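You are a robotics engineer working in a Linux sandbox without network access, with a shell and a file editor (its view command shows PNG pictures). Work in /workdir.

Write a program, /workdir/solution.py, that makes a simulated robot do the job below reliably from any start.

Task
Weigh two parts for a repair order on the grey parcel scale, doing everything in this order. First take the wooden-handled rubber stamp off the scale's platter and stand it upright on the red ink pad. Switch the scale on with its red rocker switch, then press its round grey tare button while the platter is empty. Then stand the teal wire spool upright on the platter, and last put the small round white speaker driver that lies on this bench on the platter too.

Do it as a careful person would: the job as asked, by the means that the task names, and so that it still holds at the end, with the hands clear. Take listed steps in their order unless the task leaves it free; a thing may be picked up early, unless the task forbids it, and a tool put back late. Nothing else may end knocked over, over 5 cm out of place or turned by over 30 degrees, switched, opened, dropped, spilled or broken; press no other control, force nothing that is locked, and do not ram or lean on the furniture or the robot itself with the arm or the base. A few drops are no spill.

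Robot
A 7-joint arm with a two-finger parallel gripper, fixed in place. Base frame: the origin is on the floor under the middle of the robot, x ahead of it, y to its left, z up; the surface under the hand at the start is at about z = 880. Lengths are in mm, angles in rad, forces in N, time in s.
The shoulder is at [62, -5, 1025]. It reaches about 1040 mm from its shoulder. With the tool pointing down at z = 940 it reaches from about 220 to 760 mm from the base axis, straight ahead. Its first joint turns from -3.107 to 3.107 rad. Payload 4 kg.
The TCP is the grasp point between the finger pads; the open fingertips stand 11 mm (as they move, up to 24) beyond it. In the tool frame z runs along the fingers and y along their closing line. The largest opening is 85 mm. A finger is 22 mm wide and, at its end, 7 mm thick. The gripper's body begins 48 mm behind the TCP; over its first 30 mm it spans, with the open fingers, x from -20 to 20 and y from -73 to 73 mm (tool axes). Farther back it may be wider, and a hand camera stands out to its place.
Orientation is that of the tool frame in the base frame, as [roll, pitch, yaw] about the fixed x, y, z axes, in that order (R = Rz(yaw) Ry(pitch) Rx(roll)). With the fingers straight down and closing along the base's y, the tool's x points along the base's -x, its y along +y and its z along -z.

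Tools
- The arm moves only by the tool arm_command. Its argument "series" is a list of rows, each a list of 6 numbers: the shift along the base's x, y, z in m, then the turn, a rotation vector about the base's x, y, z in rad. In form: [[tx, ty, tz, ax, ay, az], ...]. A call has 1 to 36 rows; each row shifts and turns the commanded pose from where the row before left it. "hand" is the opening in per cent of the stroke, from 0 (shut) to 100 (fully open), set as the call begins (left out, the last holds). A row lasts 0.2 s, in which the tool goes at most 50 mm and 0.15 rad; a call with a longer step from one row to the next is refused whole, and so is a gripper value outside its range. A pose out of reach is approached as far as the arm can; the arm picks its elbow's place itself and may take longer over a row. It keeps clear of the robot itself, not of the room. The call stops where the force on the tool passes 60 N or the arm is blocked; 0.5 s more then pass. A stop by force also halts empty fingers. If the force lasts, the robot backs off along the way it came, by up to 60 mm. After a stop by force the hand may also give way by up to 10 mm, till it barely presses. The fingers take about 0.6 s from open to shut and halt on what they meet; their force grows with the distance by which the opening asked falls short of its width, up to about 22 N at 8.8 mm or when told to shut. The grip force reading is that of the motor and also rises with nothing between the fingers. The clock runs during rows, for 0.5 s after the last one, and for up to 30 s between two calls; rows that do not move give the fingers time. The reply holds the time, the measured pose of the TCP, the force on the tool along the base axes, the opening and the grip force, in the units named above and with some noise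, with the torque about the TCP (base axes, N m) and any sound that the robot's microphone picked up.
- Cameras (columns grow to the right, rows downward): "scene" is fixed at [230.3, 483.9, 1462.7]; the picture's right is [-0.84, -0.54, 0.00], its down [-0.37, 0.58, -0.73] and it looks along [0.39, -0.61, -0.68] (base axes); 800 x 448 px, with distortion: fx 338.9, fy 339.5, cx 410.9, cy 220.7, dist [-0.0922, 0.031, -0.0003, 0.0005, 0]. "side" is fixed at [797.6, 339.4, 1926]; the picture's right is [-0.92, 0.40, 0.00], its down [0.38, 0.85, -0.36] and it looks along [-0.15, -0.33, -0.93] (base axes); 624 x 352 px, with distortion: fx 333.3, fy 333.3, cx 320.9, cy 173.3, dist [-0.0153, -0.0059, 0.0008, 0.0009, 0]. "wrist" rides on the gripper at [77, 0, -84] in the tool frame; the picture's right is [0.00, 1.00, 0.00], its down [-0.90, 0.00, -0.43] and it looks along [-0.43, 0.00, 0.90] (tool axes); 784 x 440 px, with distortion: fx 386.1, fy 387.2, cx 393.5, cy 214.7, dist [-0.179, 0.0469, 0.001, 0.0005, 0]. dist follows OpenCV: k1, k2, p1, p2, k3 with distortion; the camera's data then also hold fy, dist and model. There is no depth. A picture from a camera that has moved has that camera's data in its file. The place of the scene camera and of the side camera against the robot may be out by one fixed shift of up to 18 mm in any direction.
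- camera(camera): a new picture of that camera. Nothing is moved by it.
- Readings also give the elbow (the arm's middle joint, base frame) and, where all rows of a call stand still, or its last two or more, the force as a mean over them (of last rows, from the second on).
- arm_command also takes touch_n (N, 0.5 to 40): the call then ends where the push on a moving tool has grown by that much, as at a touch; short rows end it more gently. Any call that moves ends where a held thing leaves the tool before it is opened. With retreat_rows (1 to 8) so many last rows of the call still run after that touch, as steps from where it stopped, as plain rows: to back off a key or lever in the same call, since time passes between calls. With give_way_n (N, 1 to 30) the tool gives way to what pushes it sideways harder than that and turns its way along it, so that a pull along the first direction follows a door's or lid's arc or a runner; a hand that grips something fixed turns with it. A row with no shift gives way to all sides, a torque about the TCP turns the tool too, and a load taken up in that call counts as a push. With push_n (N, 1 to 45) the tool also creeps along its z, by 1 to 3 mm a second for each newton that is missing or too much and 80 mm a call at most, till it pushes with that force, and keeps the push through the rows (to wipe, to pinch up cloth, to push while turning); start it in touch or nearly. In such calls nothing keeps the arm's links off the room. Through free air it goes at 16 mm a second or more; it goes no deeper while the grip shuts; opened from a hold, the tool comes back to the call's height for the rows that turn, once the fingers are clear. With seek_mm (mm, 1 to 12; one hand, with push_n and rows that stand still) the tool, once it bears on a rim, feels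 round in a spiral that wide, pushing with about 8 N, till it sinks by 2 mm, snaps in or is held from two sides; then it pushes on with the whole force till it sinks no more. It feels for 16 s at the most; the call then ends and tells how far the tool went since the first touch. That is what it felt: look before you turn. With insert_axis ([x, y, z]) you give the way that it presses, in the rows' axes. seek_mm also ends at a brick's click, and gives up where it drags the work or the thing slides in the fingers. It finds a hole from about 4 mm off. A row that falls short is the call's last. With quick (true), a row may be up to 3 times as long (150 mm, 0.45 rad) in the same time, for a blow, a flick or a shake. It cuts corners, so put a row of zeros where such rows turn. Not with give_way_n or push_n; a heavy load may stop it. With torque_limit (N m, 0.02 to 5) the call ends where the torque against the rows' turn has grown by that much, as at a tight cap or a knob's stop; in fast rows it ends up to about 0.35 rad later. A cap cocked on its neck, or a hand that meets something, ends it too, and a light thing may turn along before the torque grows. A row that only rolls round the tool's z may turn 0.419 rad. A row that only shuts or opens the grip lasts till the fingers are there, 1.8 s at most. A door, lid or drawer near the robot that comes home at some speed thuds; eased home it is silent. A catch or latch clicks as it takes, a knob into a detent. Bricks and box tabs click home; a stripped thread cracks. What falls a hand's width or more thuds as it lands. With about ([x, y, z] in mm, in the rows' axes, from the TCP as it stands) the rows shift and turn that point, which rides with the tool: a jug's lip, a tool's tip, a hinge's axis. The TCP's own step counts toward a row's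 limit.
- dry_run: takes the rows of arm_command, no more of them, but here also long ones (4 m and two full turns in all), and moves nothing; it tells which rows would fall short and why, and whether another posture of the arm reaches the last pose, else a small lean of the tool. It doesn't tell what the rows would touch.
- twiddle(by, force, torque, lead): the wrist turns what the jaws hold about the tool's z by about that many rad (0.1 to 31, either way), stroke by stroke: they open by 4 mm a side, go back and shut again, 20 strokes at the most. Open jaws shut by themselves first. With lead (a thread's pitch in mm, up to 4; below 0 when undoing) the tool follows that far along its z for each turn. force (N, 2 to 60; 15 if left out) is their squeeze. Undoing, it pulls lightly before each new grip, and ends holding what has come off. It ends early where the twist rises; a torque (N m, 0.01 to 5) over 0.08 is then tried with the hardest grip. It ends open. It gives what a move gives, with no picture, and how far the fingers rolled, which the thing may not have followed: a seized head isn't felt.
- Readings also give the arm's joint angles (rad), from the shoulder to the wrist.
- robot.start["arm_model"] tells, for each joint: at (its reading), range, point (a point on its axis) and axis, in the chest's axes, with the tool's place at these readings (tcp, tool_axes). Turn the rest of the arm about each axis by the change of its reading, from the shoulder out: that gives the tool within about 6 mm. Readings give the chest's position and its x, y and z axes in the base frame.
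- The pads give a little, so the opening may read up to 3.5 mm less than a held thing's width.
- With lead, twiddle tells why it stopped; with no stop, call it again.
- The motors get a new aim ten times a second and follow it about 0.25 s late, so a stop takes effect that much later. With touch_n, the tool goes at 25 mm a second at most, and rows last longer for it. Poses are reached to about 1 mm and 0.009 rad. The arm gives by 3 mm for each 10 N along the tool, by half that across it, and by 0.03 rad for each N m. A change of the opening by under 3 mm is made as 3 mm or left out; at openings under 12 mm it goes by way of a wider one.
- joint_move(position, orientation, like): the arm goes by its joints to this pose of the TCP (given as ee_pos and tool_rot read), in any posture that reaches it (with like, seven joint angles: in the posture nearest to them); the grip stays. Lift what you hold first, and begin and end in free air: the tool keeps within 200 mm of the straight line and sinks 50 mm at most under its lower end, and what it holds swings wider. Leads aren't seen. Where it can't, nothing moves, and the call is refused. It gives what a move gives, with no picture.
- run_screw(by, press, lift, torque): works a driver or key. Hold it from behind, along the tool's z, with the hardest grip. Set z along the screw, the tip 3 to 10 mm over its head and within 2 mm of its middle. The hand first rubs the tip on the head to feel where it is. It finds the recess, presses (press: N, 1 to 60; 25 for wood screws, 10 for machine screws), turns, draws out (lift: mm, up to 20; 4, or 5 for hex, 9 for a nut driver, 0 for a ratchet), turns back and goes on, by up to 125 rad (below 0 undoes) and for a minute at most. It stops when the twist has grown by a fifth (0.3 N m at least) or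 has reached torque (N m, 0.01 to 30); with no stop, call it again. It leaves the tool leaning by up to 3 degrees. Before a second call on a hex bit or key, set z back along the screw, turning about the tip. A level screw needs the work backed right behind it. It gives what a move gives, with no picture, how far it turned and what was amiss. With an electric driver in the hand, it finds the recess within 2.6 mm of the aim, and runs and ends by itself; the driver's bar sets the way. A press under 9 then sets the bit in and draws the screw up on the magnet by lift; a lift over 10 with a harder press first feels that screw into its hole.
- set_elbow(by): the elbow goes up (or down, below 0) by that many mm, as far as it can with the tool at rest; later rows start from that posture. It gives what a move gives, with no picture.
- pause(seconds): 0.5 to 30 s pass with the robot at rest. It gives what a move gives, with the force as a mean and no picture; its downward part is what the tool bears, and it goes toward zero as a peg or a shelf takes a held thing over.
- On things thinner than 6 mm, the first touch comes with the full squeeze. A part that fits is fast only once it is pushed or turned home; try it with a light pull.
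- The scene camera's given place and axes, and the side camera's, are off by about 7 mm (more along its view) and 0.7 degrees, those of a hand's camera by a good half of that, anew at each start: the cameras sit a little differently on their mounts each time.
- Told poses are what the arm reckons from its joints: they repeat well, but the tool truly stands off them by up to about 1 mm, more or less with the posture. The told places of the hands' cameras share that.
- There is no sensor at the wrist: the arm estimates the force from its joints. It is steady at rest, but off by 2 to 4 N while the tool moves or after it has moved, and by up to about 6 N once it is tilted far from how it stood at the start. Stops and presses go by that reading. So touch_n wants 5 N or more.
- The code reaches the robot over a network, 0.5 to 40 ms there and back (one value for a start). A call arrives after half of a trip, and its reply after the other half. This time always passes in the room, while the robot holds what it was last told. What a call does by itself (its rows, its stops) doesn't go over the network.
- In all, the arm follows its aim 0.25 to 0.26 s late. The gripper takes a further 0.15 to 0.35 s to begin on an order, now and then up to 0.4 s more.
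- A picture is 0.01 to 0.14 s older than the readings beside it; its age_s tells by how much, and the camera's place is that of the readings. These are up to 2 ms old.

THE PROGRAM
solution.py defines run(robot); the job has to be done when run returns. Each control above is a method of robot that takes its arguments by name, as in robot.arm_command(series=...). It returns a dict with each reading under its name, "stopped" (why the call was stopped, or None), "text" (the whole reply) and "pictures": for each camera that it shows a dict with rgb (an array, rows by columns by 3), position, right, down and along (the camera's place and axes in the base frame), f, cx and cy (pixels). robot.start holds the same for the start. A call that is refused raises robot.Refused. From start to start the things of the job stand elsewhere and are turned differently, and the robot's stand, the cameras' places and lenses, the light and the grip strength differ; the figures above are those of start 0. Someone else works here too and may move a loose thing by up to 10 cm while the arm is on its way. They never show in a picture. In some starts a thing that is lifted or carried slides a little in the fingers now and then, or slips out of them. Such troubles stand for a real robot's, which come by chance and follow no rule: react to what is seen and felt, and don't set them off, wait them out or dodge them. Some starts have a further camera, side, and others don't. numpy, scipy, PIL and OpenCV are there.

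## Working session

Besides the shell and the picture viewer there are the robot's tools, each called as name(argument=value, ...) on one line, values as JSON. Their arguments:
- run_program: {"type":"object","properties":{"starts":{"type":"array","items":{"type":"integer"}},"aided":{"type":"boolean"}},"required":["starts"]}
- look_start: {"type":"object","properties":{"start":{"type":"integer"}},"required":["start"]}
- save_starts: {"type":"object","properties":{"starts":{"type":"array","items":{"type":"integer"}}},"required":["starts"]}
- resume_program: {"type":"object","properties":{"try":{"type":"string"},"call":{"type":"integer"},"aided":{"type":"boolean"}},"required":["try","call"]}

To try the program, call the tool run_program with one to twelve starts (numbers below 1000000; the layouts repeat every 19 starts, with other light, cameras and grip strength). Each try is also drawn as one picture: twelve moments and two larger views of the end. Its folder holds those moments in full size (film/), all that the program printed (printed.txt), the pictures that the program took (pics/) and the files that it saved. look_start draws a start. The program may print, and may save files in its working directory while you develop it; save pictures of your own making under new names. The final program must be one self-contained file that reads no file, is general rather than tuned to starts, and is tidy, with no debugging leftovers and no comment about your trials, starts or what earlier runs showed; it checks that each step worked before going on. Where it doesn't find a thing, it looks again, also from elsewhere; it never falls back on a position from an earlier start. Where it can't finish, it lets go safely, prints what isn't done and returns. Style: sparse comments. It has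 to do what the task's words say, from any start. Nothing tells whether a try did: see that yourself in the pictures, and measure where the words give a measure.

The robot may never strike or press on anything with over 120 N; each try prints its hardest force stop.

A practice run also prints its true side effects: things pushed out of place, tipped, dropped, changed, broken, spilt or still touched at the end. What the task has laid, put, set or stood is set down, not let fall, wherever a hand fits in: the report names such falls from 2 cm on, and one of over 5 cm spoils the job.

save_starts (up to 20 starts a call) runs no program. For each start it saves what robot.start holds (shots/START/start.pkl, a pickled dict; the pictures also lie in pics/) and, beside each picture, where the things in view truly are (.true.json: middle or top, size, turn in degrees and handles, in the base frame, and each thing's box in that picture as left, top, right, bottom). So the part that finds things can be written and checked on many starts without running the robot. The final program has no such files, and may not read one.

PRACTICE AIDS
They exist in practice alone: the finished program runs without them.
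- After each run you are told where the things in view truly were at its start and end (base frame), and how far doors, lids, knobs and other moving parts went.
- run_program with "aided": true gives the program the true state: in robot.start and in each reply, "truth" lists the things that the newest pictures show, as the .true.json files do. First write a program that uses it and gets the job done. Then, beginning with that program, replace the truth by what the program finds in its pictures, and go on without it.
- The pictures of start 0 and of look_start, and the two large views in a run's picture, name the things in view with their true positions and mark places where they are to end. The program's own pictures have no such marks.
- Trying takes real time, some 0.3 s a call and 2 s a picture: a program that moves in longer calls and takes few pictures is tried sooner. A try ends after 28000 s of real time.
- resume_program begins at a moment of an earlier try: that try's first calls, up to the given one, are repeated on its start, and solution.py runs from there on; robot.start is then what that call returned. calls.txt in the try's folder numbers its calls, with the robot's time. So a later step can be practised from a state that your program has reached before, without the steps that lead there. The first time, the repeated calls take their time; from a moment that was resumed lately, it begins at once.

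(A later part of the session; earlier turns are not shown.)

```bash
cd /workdir && ls src && wc -l src/*.py && cat src/a_head.py src/b_view.py
```

```text
a_head.py
b_view.py
c_shapes.py
d_match.py
e_arm.py
f_scene.py
g_plan.py
h_job.py
x2.py
x3.py
x_aided.py
x_base.py
x_log.py
   61 src/a_head.py
  149 src/b_view.py
   66 src/c_shapes.py
  197 src/d_match.py
  204 src/e_arm.py
   74 src/f_scene.py
  145 src/g_plan.py
  291 src/h_job.py
   44 src/x2.py
   11 src/x3.py
   78 src/x_aided.py
   46 src/x_base.py
   43 src/x_log.py
 1409 total
"""Stand the stamp on the ink pad, switch on and tare the scale, then weigh the spool and the driver."""
import contextlib
import itertools
from typing import NamedTuple

import cv2
import numpy as np
from scipy import fft
from scipy.spatial.transform import Rotation

# Lengths are in mm, angles in rad.
BENCH = 880.0
PLATTER = BENCH + 50
INK = BENCH + 14
UP = np.array([0.0, 0.0, 1.0])
WORK_AREA = ((280, 980), (-680, 720))
WOOD = np.array([1.26, 1.0, 0.70])


class Trouble(Exception):
    """The job cannot go on."""


def rot(vector):
    return cv2.Rodrigues(np.asarray(vector, float))[0]


def rotvec(matrix):
    return Rotation.from_matrix(matrix).as_rotvec()


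def rz(angle):
    return rot([0, 0, angle])


def ry(angle):
    return rot([0, angle, 0])


def wrap(angle, period=2 * np.pi):
    return (angle + period / 2) % period - period / 2


def at_height(xy, z):
    return np.array([xy[0], xy[1], z], float)


def facing(heading, tilt):
    """Tool with its camera side toward heading and its fingers leaning out that way by tilt."""
    return rz(heading) @ ry(-tilt) @ np.diag([1.0, -1.0, -1.0])


def tip_reach(width):
    """How far the fingertips stand beyond the TCP at this opening."""
    return 57 * np.sqrt(1 - (width / 114 - 0.094) ** 2) - 32.3


def box_corners(*spans):
    return np.array(list(itertools.product(*spans)), float)


# ---------------------------------------------------------------- pictures

class Optics:
    """What all pictures of the hand camera share: its offset on the mount and its colour balance."""

    def __init__(self):
        self.offset = np.zeros(6)
        self.gains = np.ones(3, np.float32)


class View:
    """One picture of the hand camera."""

    def __init__(self, picture, optics, tcp, tool, width):
        self.picture, self.optics = picture, optics
        self.told_axes = Rotation.from_matrix(
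            np.column_stack([picture[k] for k in ("right", "down", "along")])).as_matrix()
        self.tcp, self.tool, self.width = tcp, tool, width
        self.refresh()

    def refresh(self):
        self.position = np.asarray(self.picture["position"]) + self.told_axes @ self.optics.offset[:3]
        self.axes = self.told_axes @ rot(self.optics.offset[3:])
        rgb = (self.picture["rgb"].astype(np.float32) + 4) * self.optics.gains
        self.image = np.dstack([rgb, np.ones_like(rgb[..., 0])])
        half, tip = self.width / 2, tip_reach(self.width)
        parts = (box_corners((-12, 12), (half - 1, half + 9), (tip - 40, tip + 1)),
                 np.vstack([box_corners((-12, 12), (half, half + 16), (tip - 20,)),
                            box_corners((-15, 15), (half - 1, half + 24), (tip - 50,))]),
                 np.vstack([box_corners((-20, 20), (half - 3, half + 26), (tip - 46,)),
                            box_corners((-20, 20), (8, half / 3 + 58), (-62,))]))
        for part, side in itertools.product(parts, (1, -1)):
            self.hide(self.tcp + (part * [1, side, 1]) @ self.tool.T, 6 if self.optics.offset.any() else 17)

    def hide(self, points, margin):
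        """Leave out the pixels that a convex body covers, and margin more."""
        pixels = self.project(points)[:, None] + box_corners((-margin, margin), (-margin, margin))
        outline = cv2.convexHull(pixels.reshape(-1, 2).astype(np.int32))
        self.image[cv2.fillConvexPoly(np.zeros(self.image.shape[:2], np.uint8), outline, 1) > 0, 3] = 0

    def project(self, points):
        local = (np.asarray(points) - self.position) @ self.axes
        flat = local[..., :2] / np.maximum(local[..., 2:], 1.0)
        x, y = flat[..., 0], flat[..., 1]
        p = self.picture
        k1, k2, p1, p2 = p["dist"][:4]
        r2 = np.minimum(x * x + y * y, 3.0)
        gain = 1 + r2 * (k1 + k2 * r2)
        u = x * gain + 2 * p1 * x * y + p2 * (r2 + 2 * x * x)
        v = y * gain + 2 * p2 * x * y + p1 * (r2 + 2 * y * y)
        pixels = np.stack([p["f"] * u + p["cx"], p["fy"] * v + p["cy"]], -1)
        return np.where(local[..., 2:] > 1, np.clip(pixels, -4e3, 4e3), -4e3).astype(np.float32)

    def sample(self, points):
        """Colours at a 2-D array of points, and whether each is in plain view."""
        found = cv2.remap(self.image, self.project(points), None, cv2.INTER_LINEAR)
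        return found[..., :-1], found[..., -1] > 0.99

    def distance(self, point):
        return np.linalg.norm(point - self.position)


def plane(x_span, y_span, z, step):
    x, y = np.meshgrid(np.arange(*x_span, step), np.arange(*y_span, step), indexing="ij")
    return np.dstack([x, y, np.full_like(x, z)])


def patch(centre, reach, step, yaw=0.0):
    """A level square grid of points round centre."""
    span = (-reach, reach + step / 2)
    return plane(span, span, 0.0, step) @ rz(yaw).T + centre


def tones(rgb):
    """Log brightness, log red over green and log blue over green."""
    log = np.log(np.maximum(rgb, 1))
    return log.mean(-1), log[..., 0] - log[..., 1], log[..., 2] - log[..., 1]


def is_wood(rgb):
    _, red, blue = tones(rgb)
    return (abs(red - np.log(WOOD[0])) < 0.11) & (abs(blue - np.log(WOOD[2])) < 0.16) & (rgb[..., 1] > 45)


def blur(image, sigma):
    return cv2.GaussianBlur(image.astype(np.float32), (0, 0), sigma)


def balance_colours(views, optics):
    """Scale the channels so that the commonest warm colour, the bench top, has the tone WOOD."""
    grid = plane((420, 800), (-350, 500), BENCH, 4.0)
    colours = np.vstack([rgb[seen] for rgb, seen in (v.sample(grid) for v in views)])
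    _, red, blue = tones(colours)
    warm = (red - blue > 0.3) & (red < 0.7) & (colours[:, 1] > 50)
    chroma = np.column_stack([red, blue])[warm]
    mode = np.median(chroma, axis=0)
    for _ in range(5):
        near = np.argsort(np.linalg.norm(chroma - mode, axis=1))[:len(chroma) // 2]
        mode = np.median(chroma[near], axis=0)
    optics.gains *= (WOOD / np.exp([mode[0], 0, mode[1]])).astype(np.float32)
    for view in views:
        view.refresh()


def calibrate_mount(views, optics):
    """Find the camera's offset on its mount that makes the wood grain agree between the views."""
    prior = np.array([3.0, 3.0, 8.0, 0.006, 0.006, 0.006]) ** -2
    for step, rounds in ((4.0, 5), (2.0, 5), (1.4, 5)):
        grid = plane((330, 860), (-450, 560), BENCH, step)
        sums = np.zeros(grid.shape[:2] + (8,), np.float32)
        for _ in range(rounds):
            sums[:] = 0
            layers = []
            for view in views:
                rgb, seen = view.sample(grid)
                wood = (seen & is_wood(blur(rgb, 1.0))).astype(np.uint8)
                use = cv2.erode(wood, np.ones((7, 7), np.uint8)) > 0
                light = tones(rgb)[0] * wood
                grain = blur(light, 1.0) / (blur(wood, 1.0) + 1e-6) - blur(light, 3.0) / (blur(wood, 3.0) + 1e-6)
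                slope = np.column_stack([g[use] for g in np.gradient(grain, step)])
                ray = grid[use] - view.position
                slope = np.column_stack([slope, -(slope * ray[:, :2]).sum(1) / ray[:, 2]])
                rows = np.column_stack([slope @ view.axes, np.cross(ray, slope) @ view.axes,
                                        grain[use], np.ones(len(ray))])
                sums[use] += rows
                layers.append((use, rows))
            rows = np.vstack([(r - sums[use] / sums[use][:, 7:])[sums[use][:, 7] > 1.5] for use, r in layers])
            spread = 1.5 * np.median(abs(rows[:, 6]))
            weight = 1 / (spread ** 2 + (rows[:, 6] / 3) ** 2) / 30
            normal = rows[:, :7].T @ (rows[:, :7] * weight[:, None])
            optics.offset += np.linalg.solve(normal[:6, :6] + np.diag(prior), normal[:6, 6] - prior * optics.offset)
            for view in views:
                view.refresh()



def centre_on_fingers(views, optics):
    """Shift the camera sideways till the open fingers appear evenly on both sides of the TCP."""
    sideways = np.arange(-10, 10, 0.1)
    error = 0.0
    for side in (1, -1):
        strip = np.array([[(x, side * (views[0].width / 2 + y), 8) for y in sideways] for x in range(-6, 7)])
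        light = np.median([view.sample(view.tcp + strip @ view.tool.T)[0] for view in views], axis=0)
        error += side * sideways[np.gradient(blur(light.mean((0, 2)), 4).ravel()).argmin()] / 2
    optics.offset[0] -= error
    for view in views:
        view.refresh()
```

```bash
cd /workdir && cat src/c_shapes.py src/d_match.py
```

```text
# ---------------------------------------------------------------- what the things look like

def rings(*profile, at=(0, 0)):
    """Points of a round part from pairs of radius and height."""
    angles = np.linspace(0, 2 * np.pi, 32, endpoint=False)
    return np.vstack([np.column_stack([at[0] + r * np.cos(angles), at[1] + r * np.sin(angles), 0 * angles + z])
                      for r, z in profile])


def block(x_span, y_span, z_span, bevel):
    """Points of a box with bevelled edges."""
    spans = np.array([x_span, y_span, z_span], float)
    return np.vstack([box_corners(*(spans + bevel * np.outer(1 - axis, [1, -1]))) for axis in np.eye(3)])


class Shape:
    """Convex parts, each with its material, listed from the bottom up."""

    def __init__(self, name, parts, period=2 * np.pi, tipped=()):
        self.name, self.period, self.tipped = name, period, tipped
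        self.materials = [material for material, _ in parts]
        self.points = np.vstack([points for _, points in parts])
        self.splits = np.cumsum([len(points) for _, points in parts])[:-1]
        self.middle = (self.points.min(0) + self.points.max(0)) / 2
        self.radius = np.linalg.norm(self.points - self.middle, axis=1).max()


STAMP = Shape("stamp", [
    ("ochre", block((-30, 30), (-14, 14), (0, 18), 2)), ("ochre", rings((7.5, 18), (7.5, 40))),
    ("ochre", rings((7.5, 40), (13.5, 52), (15.5, 58), (15.5, 64), (12, 72), (6, 78)))],
    np.pi, [rot([np.pi / 2, 0, 0]), ry(np.pi / 2), ry(1.84)])
SPOOL = Shape("spool", [
    ("dark", rings((7, 0))), ("dark", rings((29.5, 0), (29.5, 4))), ("teal", rings((24.5, 4), (24.5, 51))),
    ("dark", rings((29.5, 51), (29.5, 55))), ("dark", rings((7, 55)))],
    0, [ry(np.pi / 2)])
DRIVER = Shape("driver", [
    (None, rings((17.5, 0), (17.5, 14))), (None, rings((15, 14), (30, 30))),
    ("pale", rings((36, 31.5), (36, 34.5))), ("pale", rings((30.5, 34.5)))],
    0, [ry(1.03), ry(3.13)])
PAD = Shape("ink pad", [
    ("dark", box_corners((-54, 54), (32, 108), (0, 9))), ("red", box_corners((-50, 50), (-33, 33), (14,)))])
SCALE = Shape("scale", [
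    ("dark", box_corners((-204, -130), (-139, 139), (0, 37))), ("dark", box_corners((-181.5, -158), (19, 98), (43,))),
    ("pale", rings((12, 43), at=(-165, -30))), ("red", box_corners((-190, -154), (-111.5, -88.5), (48,))),
    ("pale", box_corners((-134.5, 134.5), (-139.5, 139.5), (46, 50)))])
SEALER = Shape("sealer", [
    ("pale", block((-56, 220), (-195, 25), (0, 41), 5)), ("red", box_corners((-17, 17), (-11, 11), (49,)))])
PRINTER = Shape("printer", [
    ("dark", block((-48, 168), (-43, 127), (0, 142), 8)), ("red", box_corners((-17, 17), (-11, 11), (149,))),
    ("pale", rings((12, 146), at=(0, 85)))])
CARTON = Shape("carton", [("ochre", box_corners((-73, 73), (-73, 73), (0, 110)))] + [
    ("ochre", np.vstack([box_corners((-74, 74), (73 * side,), (110,)), box_corners((-74, 74), (116 * side,), (173,))]))
    for side in (1, -1)], np.pi)
LOOSE = (PAD, STAMP, SPOOL, DRIVER)
ROCKER, TARE, DISPLAY = (-184, -100, 50), (-165, -30, 51), (-170, 58, 43)

# What the arm keeps clear of, as spans of x, y and z in each shape's frame.
BULK = {
    SCALE: [((-205, 135), (-140, 140), (0, 50))],
    PAD: [((-55, 55), (-36, 108), (0, 16))],
    SEALER: [((-58, 222), (-197, 27), (0, 50)), ((-5, 210), (-120, -50), (50, 295)),
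             ((-15, 75), (-140, -30), (50, 125)), ((-30, 80), (-160, -122), (190, 415))],
    PRINTER: [((-50, 190), (-45, 130), (0, 155)), ((-115, -40), (-25, 110), (0, 40))],
    CARTON: [((-78, 78), (-78, 78), (0, 120)), ((-78, 78), (-120, 120), (120, 176))]}


# ---------------------------------------------------------------- finding things

class Place(NamedTuple):
    """Where a shape's middle is, how it is turned, and how well the pictures agree."""

    shape: Shape
    middle: np.ndarray
    axes: np.ndarray
    score: float = 0.0

    def point(self, local):
        return self.middle + (np.asarray(local) - self.shape.middle) @ self.axes.T

    @property
    def points(self):
        return self.point(self.shape.points)

    @property
    def foot(self):
        return at_height(self.middle, self.points[:, 2].min())

    @property
    def yaw(self):
        return np.arctan2(self.axes[1, 0], self.axes[0, 0])

    @property
    def lean(self):
        return np.arccos(np.clip(self.axes[2, 2], -1, 1))

    @property
    def toward(self):
        """The bearing that its top leans to."""
        return np.arctan2(self.axes[1, 2], self.axes[0, 2])

    @property
    def upright(self):
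        return self.lean < 0.15

    def local(self, points):
        return (points - self.middle) @ self.axes + self.shape.middle

    def apart(self, other):
        """How far the one's surface strays from the other's."""
        return np.linalg.norm(self.points[:, None] - other.points, axis=2).min(1).max()

    def turned(self, turn):
        return self._replace(axes=turn @ self.axes)

    def shifted(self, shift):
        return self._replace(middle=self.middle + shift)

    def set_on(self, foot):
        return self.shifted(foot - self.foot)


def ramp(value, zero, one):
    return np.clip((value - zero) / (one - zero), 0, 1)


def materials(rgb):
    """How much each pixel looks like each material, from 0 to 1."""
    _, red, blue = tones(rgb)
    light = np.maximum(np.maximum(rgb[..., 0], rgb[..., 1]), rgb[..., 2])
    redness = ramp(red + 0.7 * blue, 0.12, 0.32)
    return {"red": redness * ramp(light, 45, 80),
            "ochre": ramp(red - blue, 0.66, 0.88) * (1 - redness) * ramp(light, 20, 45),
            "teal": ramp(red, -0.2, -0.45) * ramp(blue, 0.2, 0.02) * ramp(light, 20, 35),
            "pale": ramp(abs(red - 0.04), 0.15, 0.08) * ramp(blue, -0.34, -0.24) * ramp(light, 65, 105),
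            "dark": np.maximum(ramp(light, 45, 25), ramp(light, 140, 85) * ramp(abs(red - blue), 0.7, 0.45))}


def edges(layers):
    """Edge strength, and edge direction as two channels of the doubled angle."""
    xx = yy = xy = 0
    for layer in layers:
        smooth = blur(layer, 0.9)
        x, y = cv2.Sobel(smooth, -1, 1, 0, scale=0.125), cv2.Sobel(smooth, -1, 0, 1, scale=0.125)
        xx, yy, xy = xx + x * x, yy + y * y, xy + x * y
    return xx + yy, [xx - yy, 2 * xy]


def cast(points, view, z):
    """Where the camera's rays through the points meet the level z."""
    rays = points - view.position
    return view.position[:2] + rays[:, :2] * ((z - view.position[2]) / np.minimum(rays[:, 2:], -1))


def template(place, view, grid, kinds):
    """Weights on the material and edge channels that the place would fill, and their sum."""
    shape, step = place.shape, grid[1, 0, 0] - grid[0, 0, 0]
    cells = (cast(place.points, view, grid[0, 0, 2]) - grid[0, 0, :2])[:, ::-1] / step
    parts = list(zip(shape.materials, np.split(np.round(4 * cells + 1.5).astype(np.int32), shape.splits)))
    if (view.position - place.middle) @ place.axes[:, 2] > 0:
        parts.reverse()
    free, layers = np.ones(grid.shape[:2], np.float32), []
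    for _, outline in parts:
        cover = cv2.fillConvexPoly(np.zeros(4 * np.array(free.shape), np.uint8), cv2.convexHull(outline), 255)
        layers.append(free * cv2.resize(cover, free.shape[::-1], interpolation=cv2.INTER_AREA) / 255)
        free = free - layers[-1]
    strength, channels = edges(layers + [free])
    channels = [c * (0.6 / strength.sum()) for c in channels]
    weight = strength * (0.6 / strength.sum())
    masks = [sum(layer for layer, part in zip(layers, parts) if part[0] == kind) for kind in kinds]
    shares = np.sqrt([float(mask.sum()) for mask in masks])
    for mask, share in zip(masks, (0.4 * shares / (shares.sum() + 1e-6)).tolist()):
        band = cv2.dilate(mask, np.ones((7, 7), np.uint8)) - mask
        inside, outside = mask * (0.67 * share / (mask.sum() + 1)), band * (0.33 * share / (band.sum() + 1))
        channels.append(inside - outside)
        weight = weight + inside + outside
    return np.array(channels + [weight], np.float32)


def features(view, grid, kinds):
    rgb, seen = view.sample(grid)
    seen = cv2.erode(seen.astype(np.float32), np.ones((5, 5), np.uint8))
    strength, channels = edges(np.sqrt(np.moveaxis(rgb, -1, 0)))
    scale = cv2.dilate(strength, np.ones((5, 5), np.uint8)) + 0.1
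    found = materials(blur(rgb, 0.7))
    return np.array([c / scale for c in channels] + [2 * found[k] - 1 for k in kinds] + [np.ones_like(seen)]) * seen


def best_views(views, centre, reach, count):
    """The views that show the surroundings of centre best, from steep enough."""
    grid = patch(centre, reach, reach / 4)
    worth = []
    for view in views:
        ray, share = view.position - centre, view.sample(grid)[1].mean()
        steep = ray[2] > 0.55 * np.linalg.norm(ray)
        worth.append(steep * (share > 0.2) * share * ray[2] / (ray @ ray))
    return [views[i] for i in np.argsort(worth)[::-1][:count] if worth[i] > 0]


def match(places, views, reach, step):
    """Slide each place by up to reach to where the views agree best; return the best of them."""
    kinds = sorted(set(places[0].shape.materials) - {None})
    centre = np.mean([place.middle for place in places], axis=0)
    points = np.vstack([place.points for place in places])
    centre[2] = (centre[2] + points[:, 2].max()) / 2
    cells = int(np.ceil(reach / step))
    shifts = np.arange(-cells, cells + 1)
    sums = np.zeros((len(places), 2, len(shifts), len(shifts)))
    for view in views:
        outline = cast(points, view, centre[2])
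        low = outline.min(0) - (cells + 5) * step
        size = [fft.next_fast_len(int(n) + 2 * cells + 11, True) for n in np.ptp(outline, axis=0) / step]
        grid = plane((0, size[0]), (0, size[1]), 0.0, 1.0) * step + at_height(low, centre[2])
        seen = fft.rfft2(features(view, grid, kinds))
        for total, place in zip(sums, places):
            product = seen * fft.rfft2(template(place, view, grid, kinds)).conj()
            total += fft.irfft2(np.array([product[:-1].sum(0), product[-1]]), size)[:, shifts][:, :, shifts]
    scores = sums[:, 0] / np.maximum(sums[:, 1], 0.7)
    best, *cell = np.unravel_index(scores.argmax(), scores.shape)
    shift = np.zeros(3)
    for axis, line in enumerate((scores[best, :, cell[1]], scores[best, cell[0]])):
        before, peak, after = np.pad(line, 1, "reflect")[cell[axis]:cell[axis] + 3]
        shift[axis] = step * (shifts[cell[axis]] + (after - before) / (4 * peak - 2 * before - 2 * after + 1e-9))
    return places[best].shifted(shift)._replace(score=scores.max())


def refine(place, views, reach=12.0):
    """Polish a place that is roughly right."""
    shape = place.shape
    step = max(1.0, shape.radius / 120)
    views = best_views(views, place.middle, shape.radius, 4)
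    if not views:
        return place._replace(score=0.0)
    for cell, span, spin in ((2 * step, reach, 4), (step, 4 * step, 2), (step, 2 * step, 1)):
        turns = np.arange(-2, 3) * spin * step / shape.radius if shape.period or not place.upright else [0]
        place = match([place.turned(rz(turn)) for turn in turns], views, span, cell)
    return place


def search(shape, views, feet, attitudes, reach):
    """Rough fits of the shape standing within reach of each of the feet, best first."""
    found = []
    for foot in feet:
        places = [Place(shape, foot, axes).set_on(foot) for axes in attitudes]
        near = best_views(views, places[0].middle, reach + shape.radius / 2, 4)
        if near:
            found.append(match(places, near, reach + 5, max(3.0, shape.radius / 25)))
    return sorted(found, key=lambda place: -place.score)


def best_of(places, least):
    return max((place for place in places if place.score >= least), key=lambda place: place.score, default=None)


def around(point, reach):
    return point[:2, None] + [-reach, reach]


def tiles(area, size):
    """Middles of squares that cover an area."""
    counts = np.ceil(np.ptp(area, axis=1) / size - 0.01)
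    return box_corners(*(np.mean(span) + size * (np.arange(n) - (n - 1) / 2) for span, n in zip(area, counts)))
```

```bash
cd /workdir && cat src/e_arm.py src/f_scene.py
```

```text
# ---------------------------------------------------------------- the arm
# A pose is [x, y, z, heading, tilt]; see facing().

def tool_axes(poses):
    heading, tilt = poses[..., 3], poses[..., 4]
    ch, sh, ct, st = np.cos(heading), np.sin(heading), np.cos(tilt), np.sin(tilt)
    rows = [[ct * ch, sh, st * ch], [ct * sh, -ch, st * sh], [st, 0 * st, -ct]]
    return np.stack([np.stack(row, -1) for row in rows], -2)


def backed(poses, distance, rise=0.0):
    """The poses drawn back along the fingers and raised."""
    poses = np.array(poses, float)
    poses[..., :3] += rise * UP - distance * tool_axes(poses)[..., 2]
    return poses


def hand_spheres(width):
    """Rows of x, y, z, radius, least clearance and easy clearance, in the tool frame."""
    half, tip = width / 2, tip_reach(width)
    side = [(8, half + 3.5, tip - 3, 4.5, 1, 10), (-8, half + 3.5, tip - 3, 4.5, 1, 10),
            (0, half + 6, tip - 18, 12, 1, 12), (0, half + 9, tip - 36, 16, 2, 16),
            (0, half + 8, tip - 56, 22, 4, 25), (0, 42 + width / 9, -63, 22, 4, 30),
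            (0, 20, -75, 28, 5, 35), (62, 25, -160, 27, 8, 45)]
    middle = [(0, 0, z, 46, 8, 45) for z in (-110, -145, -180, -215, -250, -280)]
    middle += [(0, 0, -310, 54, 10, 50), (-48, 0, -103, 22, 5, 35), (-48, 0, -125, 22, 5, 35),
               (80, 0, -90, 27, 6, 40), (55, 0, -120, 18, 6, 40)]
    return np.vstack([side, np.array(side) * [1, -1, 1, 1, 1, 1], middle])


def solid(origin, yaw, x_span, y_span, z_span, rounding=0.0):
    """An upright box given in a frame at origin, as centre, half sizes, yaw and corner radius."""
    spans = np.array([x_span, y_span, z_span], float)
    return np.r_[origin + rz(yaw) @ spans.mean(1), np.ptp(spans, axis=1) / 2, yaw, rounding]


def distance_to(points, solids):
    nearest = points[..., 2] - BENCH
    for *centre, hx, hy, hz, yaw, rounding in solids:
        gap = abs((points - centre) @ rz(yaw)) - [hx - rounding, hy - rounding, hz]
        level = np.hypot(np.maximum(gap[..., 0], 0), np.maximum(gap[..., 1], 0)) - rounding
        level += np.minimum(np.maximum(gap[..., 0], gap[..., 1]), 0)
        outside = np.hypot(np.maximum(level, 0), np.maximum(gap[..., 2], 0))
        nearest = np.minimum(nearest, outside + np.minimum(np.maximum(level, gap[..., 2]), 0))
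    return nearest


class Arm:
    """Kinematics, clearances and moves, with the elbow kept upright."""

    BARRED = 1000.0

    def __init__(self, robot):
        self.robot, self.state = robot, robot.start
        model = robot.start["arm_model"]
        joints = np.array(model["point"])
        self.shoulder = np.array(robot.start["chest position"]) + at_height(joints[0], joints[1][2])
        chain = np.array([at_height(joints[0], joints[1][2]), joints[3], joints[5], model["tcp"]])
        self.upper, self.fore, self.hand = np.linalg.norm(np.diff(chain, axis=0), axis=1)

    @property
    def position(self):
        return np.array(self.state["ee_pos"])

    @property
    def axes(self):
        return Rotation.from_euler("xyz", self.state["tool_rot"]).as_matrix()

    @property
    def width(self):
        return self.state["grip_width"]

    @property
    def pose(self):
        axes = self.axes
        return np.r_[self.position, np.arctan2(axes[0, 1], -axes[1, 1]), np.arctan2(axes[2, 0], -axes[2, 2])]

    def bearing(self, points):
        return np.arctan2(points[..., 1] - self.shoulder[1], points[..., 0] - self.shoulder[0])

    def to_polar(self, pose):
        bearing = self.bearing(pose)
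        return np.array([bearing, np.hypot(*(pose[:2] - self.shoulder[:2])), pose[2], wrap(pose[3] - bearing), pose[4]])

    def from_polar(self, polar):
        bearing, radius, z, swing, tilt = np.moveaxis(np.asarray(polar, float), -1, 0)
        return np.stack([self.shoulder[0] + radius * np.cos(bearing), self.shoulder[1] + radius * np.sin(bearing),
                         z, bearing + swing, tilt], -1)

    def solve(self, poses):
        """Joint angles, wrist and elbow places, and the stretch from shoulder to wrist."""
        axes = tool_axes(poses)
        wrist = poses[..., :3] - self.hand * axes[..., 2]
        span = wrist - self.shoulder
        stretch = np.linalg.norm(span, axis=-1)
        a, b = self.upper, self.fore
        q1 = self.bearing(wrist)
        q4 = np.arccos(np.clip((stretch ** 2 - a * a - b * b) / (2 * a * b), -1, 1))
        q2 = np.arccos(span[..., 2] / stretch) - np.arctan2(b * np.sin(q4), a + b * np.cos(q4))
        along = np.stack([np.sin(q2 + q4) * np.cos(q1), np.sin(q2 + q4) * np.sin(q1), np.cos(q2 + q4)], -1)
        across = np.stack([-np.sin(q1), np.cos(q1), 0 * q1], -1)
        m = np.stack([np.cross(across, along), across, along], -2) @ (axes * [-1, -1, 1])
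        angles = np.stack([q1, q2, 0 * q1, q4, -np.arctan2(m[..., 1, 2], m[..., 0, 2]),
                           np.arccos(np.clip(m[..., 2, 2], -1, 1)), -np.arctan2(m[..., 2, 1], -m[..., 2, 0])], -1)
        return angles, wrist, wrist - b * along, stretch

    def strain(self, poses, width, solids, load=()):
        """0 for easy poses, growing near limits and obstacles, and over BARRED past them."""
        poses = np.asarray(poses, float)
        q, wrist, elbow, stretch = self.solve(poses)
        spheres = np.vstack([hand_spheres(width), *load])
        points = poses[..., None, :3] + spheres[:, :3] @ np.swapaxes(tool_axes(poses), -1, -2)
        room = (distance_to(points, solids) - spheres[:, 3] - spheres[:, 4]) / (spheres[:, 5] - spheres[:, 4])
        forearm = wrist[..., None, :] + np.linspace(0.15, 1, 6)[:, None] * (elbow - wrist)[..., None, :]
        ease = np.stack([room.min(-1), (distance_to(forearm, solids).min(-1) - 70) / 50,
                         (self.upper + self.fore - 6 - stretch) / 35, (stretch - 290) / 60,
                         (np.hypot(*np.moveaxis(wrist - self.shoulder, -1, 0)[:2]) - 130) / 90,
                         (1.98 - q[..., 5]) / 0.2, (q[..., 5] - 0.2) / 0.3,
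                         (2.0 - abs(q[..., 4])) / 0.7, (2.6 - abs(q[..., 6])) / 0.6], -1)
        return (np.maximum(1 - ease, 0) ** 2).sum(-1) + self.BARRED * (ease.min(-1) < 0)

    def curve(self, keys, step):
        """Poses along lines between polar key poses, step mm apart at most."""
        points = []
        for a, b in itertools.pairwise(np.array(keys)):
            change = b - a
            length = np.linalg.norm([change[0] * max(a[1], b[1]), change[1], change[2]])
            turn = np.hypot(change[0] + change[3], change[4])
            count = int(np.ceil(max(length, 330 * turn, 0.1) / step))
            points.extend(a + change * k / count for k in range(1, count + 1))
        return self.from_polar(points)

    def route(self, start, goal, width, solids, load=()):
        """Cost and polar key poses of the easiest way: straight, or over a higher or nearer arc."""
        first, last = self.to_polar(start), self.to_polar(goal)
        options = [[first, last]]
        low, high = sorted((first[2], last[2]))
        for z, radius in itertools.product((low, high, high + 30, high + 70, high + 140), (1000, 680, 620, 560, 500, 420)):
            a, b = first.copy(), last.copy()
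            for key in (a, b):
                key[1:3] = min(key[1], radius), max(key[2], z)
            middles = [], [np.r_[b[:3], a[3:]]], [np.r_[a[:3], b[3:]]]
            if abs(a[4] - b[4]) > 0.6:
                middles += tuple([np.r_[a[:3], swing, a[4]], np.r_[b[:3], swing, b[4]]] for swing in (a[3], b[3]))
            options += [[first, a, *middle, b, last] for middle in middles]
        # A start that is already too close to something may be left the way that gets no worse.
        excuse = np.r_[np.full(3, self.strain(start, width, solids, load) > self.BARRED) * self.BARRED, np.zeros(999)]
        routes = []
        for keys in options:
            poses = self.curve(keys, 15.0)
            strain = self.strain(poses, width, solids, load)
            strain = np.where(strain > self.BARRED, strain - excuse[:len(strain)], strain)
            overhang = np.maximum(min(start[0], goal[0]) - poses[:, 0], 0).sum() if len(load) else 0
            routes.append((strain.max() + 0.03 * strain.sum() + 0.004 * len(poses) + 0.001 * overhang, keys))
        return min(routes, key=lambda route: route[0])

    def command(self, rows, **options):
        self.state = self.robot.arm_command(series=np.asarray(rows, float).tolist(), **options)
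        return not self.state["stopped"]

    def follow(self, poses, **options):
        """Pass through the poses; False if the arm was stopped or fell short."""
        for first in range(0, len(poses), 36):
            part = np.asarray(poses[first:first + 36])
            places = np.vstack([self.position, part[:, :3]])
            turns = Rotation.from_matrix(np.concatenate([self.axes[None], tool_axes(part)]))
            rows = np.hstack([np.diff(places, axis=0) / 1000, (turns[1:] * turns[:-1].inv()).as_rotvec()])
            if not self.command(rows, **options) or np.linalg.norm(self.position - part[-1, :3]) > 8:
                return False
        return True

    def line(self, goal, step=20.0, **options):
        start = self.pose
        change = goal - start
        change[3] = wrap(change[3])
        count = int(np.ceil(max(np.linalg.norm(change[:3]), 330 * np.hypot(*change[3:]), 0.1) / step))
        return self.follow(start + np.linspace(0, 1, count + 1)[1:, None] * change, **options)

    def reposture(self, pose):
        orientation = Rotation.from_matrix(facing(*pose[3:])).as_euler("xyz")
        self.state = self.robot.joint_move(position=pose[:3].tolist(), orientation=orientation.tolist(),
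                                           like=self.solve(pose)[0].tolist())

    def travel(self, goal, solids, load=()):
        cost, keys = self.route(self.pose, goal, self.width, solids, load)
        if cost > self.BARRED:
            raise Trouble("no clear way for the arm")
        return self.follow(self.curve(keys, 18.0 if len(load) else 38.0))

    def grip(self, width):
        self.command(np.zeros((3, 6)), hand=float(np.clip(width / 0.85, 0, 100)))

    def worst_strain(self, poses, steps, width, solids, load=()):
        """The greatest strain as the poses are drawn back and raised by each of the steps."""
        return np.max([self.strain(backed(poses, *step), width, solids, load) for step in steps], axis=0)

    def poses_at(self, point, swings, tilts):
        swing, tilt = box_corners(swings, tilts).T
        return np.column_stack([np.tile(point, (len(tilt), 1)), self.bearing(point) + swing, tilt])

    def swing(self, poses):
        return wrap(poses[..., 3] - self.bearing(poses))


# ---------------------------------------------------------------- what stands where

FOUND, CERTAIN = 0.33, 0.5


class Scene(dict):
    """The place of each shape on the bench, as last seen."""

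    def note(self, place):
        if place:
            self[place.shape] = place
        return place is not None

    def support(self, point):
        """Height of what a thing at this point would rest on."""
        x, y, _ = self[SCALE].local(point)
        if -205 < x < 135 and abs(y) < 140:
            return PLATTER if x > -135 else PLATTER - 10
        if PAD in self:
            x, y, _ = self[PAD].local(point)
            if abs(x) < 55 and -36 < y < 108:
                return INK if y < 36 else INK - 8
        return BENCH

    def solids(self, but=None):
        solids = []
        for shape, place in self.items():
            if shape in BULK:
                solids += [solid(place.point((0, 0, 0)), place.yaw, *spans) for spans in BULK[shape]]
            elif shape is not but:
                points = place.points - place.middle
                radius = np.hypot(points[:, 0], points[:, 1]).max()
                span = (-radius, radius)
                solids.append(solid(place.middle, 0, span, span, (points[:, 2].min(), points[:, 2].max()), radius))
        return solids

    def find_fixture(self, shape, views, area=((450, 1050), (-700, 700))):
        """Fixtures stand on the bench, turned toward the robot."""
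        feet = [at_height(xy, BENCH) for xy in tiles(area, 200)]
        found = search(shape, views, feet, [rz(yaw) for yaw in np.linspace(-0.5, 0.5, 11)], 100)
        if shape is not SCALE:
            found = [place for place in found if self.support(place.middle) == BENCH]
        return best_of([refine(place, views) for place in found[:3]], FOUND)

    def find(self, shape, views, area=WORK_AREA, least=FOUND):
        """Look for a loose thing, standing or, failing that, tipped over."""
        def level(point):
            return BENCH if shape is PAD else self.support(point)

        feet = [at_height(xy, z) for xy in tiles(area, 140)
                for z in {level(point) for point in patch(at_height(xy, 0), 70, 35).reshape(-1, 3)}]
        yaws = np.arange(24) * np.pi / 12
        standing = [rz(yaw) for yaw in yaws if yaw == 0 or yaw < shape.period - 0.1]
        tipped = [rz(yaw) @ axes for axes in shape.tipped for yaw in yaws if yaw == 0 or axes[2, 2] > -0.9]
        found = []
        for attitudes in (standing, tipped):
            if attitudes and not best_of(found, CERTAIN):
                rough = [place for place in search(shape, views, feet, attitudes, 70)
                         if abs(level(place.middle) - place.foot[2]) < 15]
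                found += [refine(place.set_on(at_height(place.middle, level(place.middle))), views)
                          for place in rough[:4]]
        return best_of(found, least)

    def is_home(self, shape):
        """Whether the thing stands upright, wholly on the ink or the platter."""
        base, room = (PAD, (49, 31)) if shape is STAMP else (SCALE, (130, 135))
        return self[shape].upright and (abs(self[base].local(self[shape].points)[:, :2]) < room).all()

    def display_lit(self, view):
        rgb, seen = view.sample(self[SCALE].point(plane((-12, 12), (-40, 40), 0, 1.0) + DISPLAY))
        _, red, blue = tones(rgb)
        return (seen & (red < -0.3) & (blue < -0.2) & (rgb[..., 1] > 70)).sum() > 40
```

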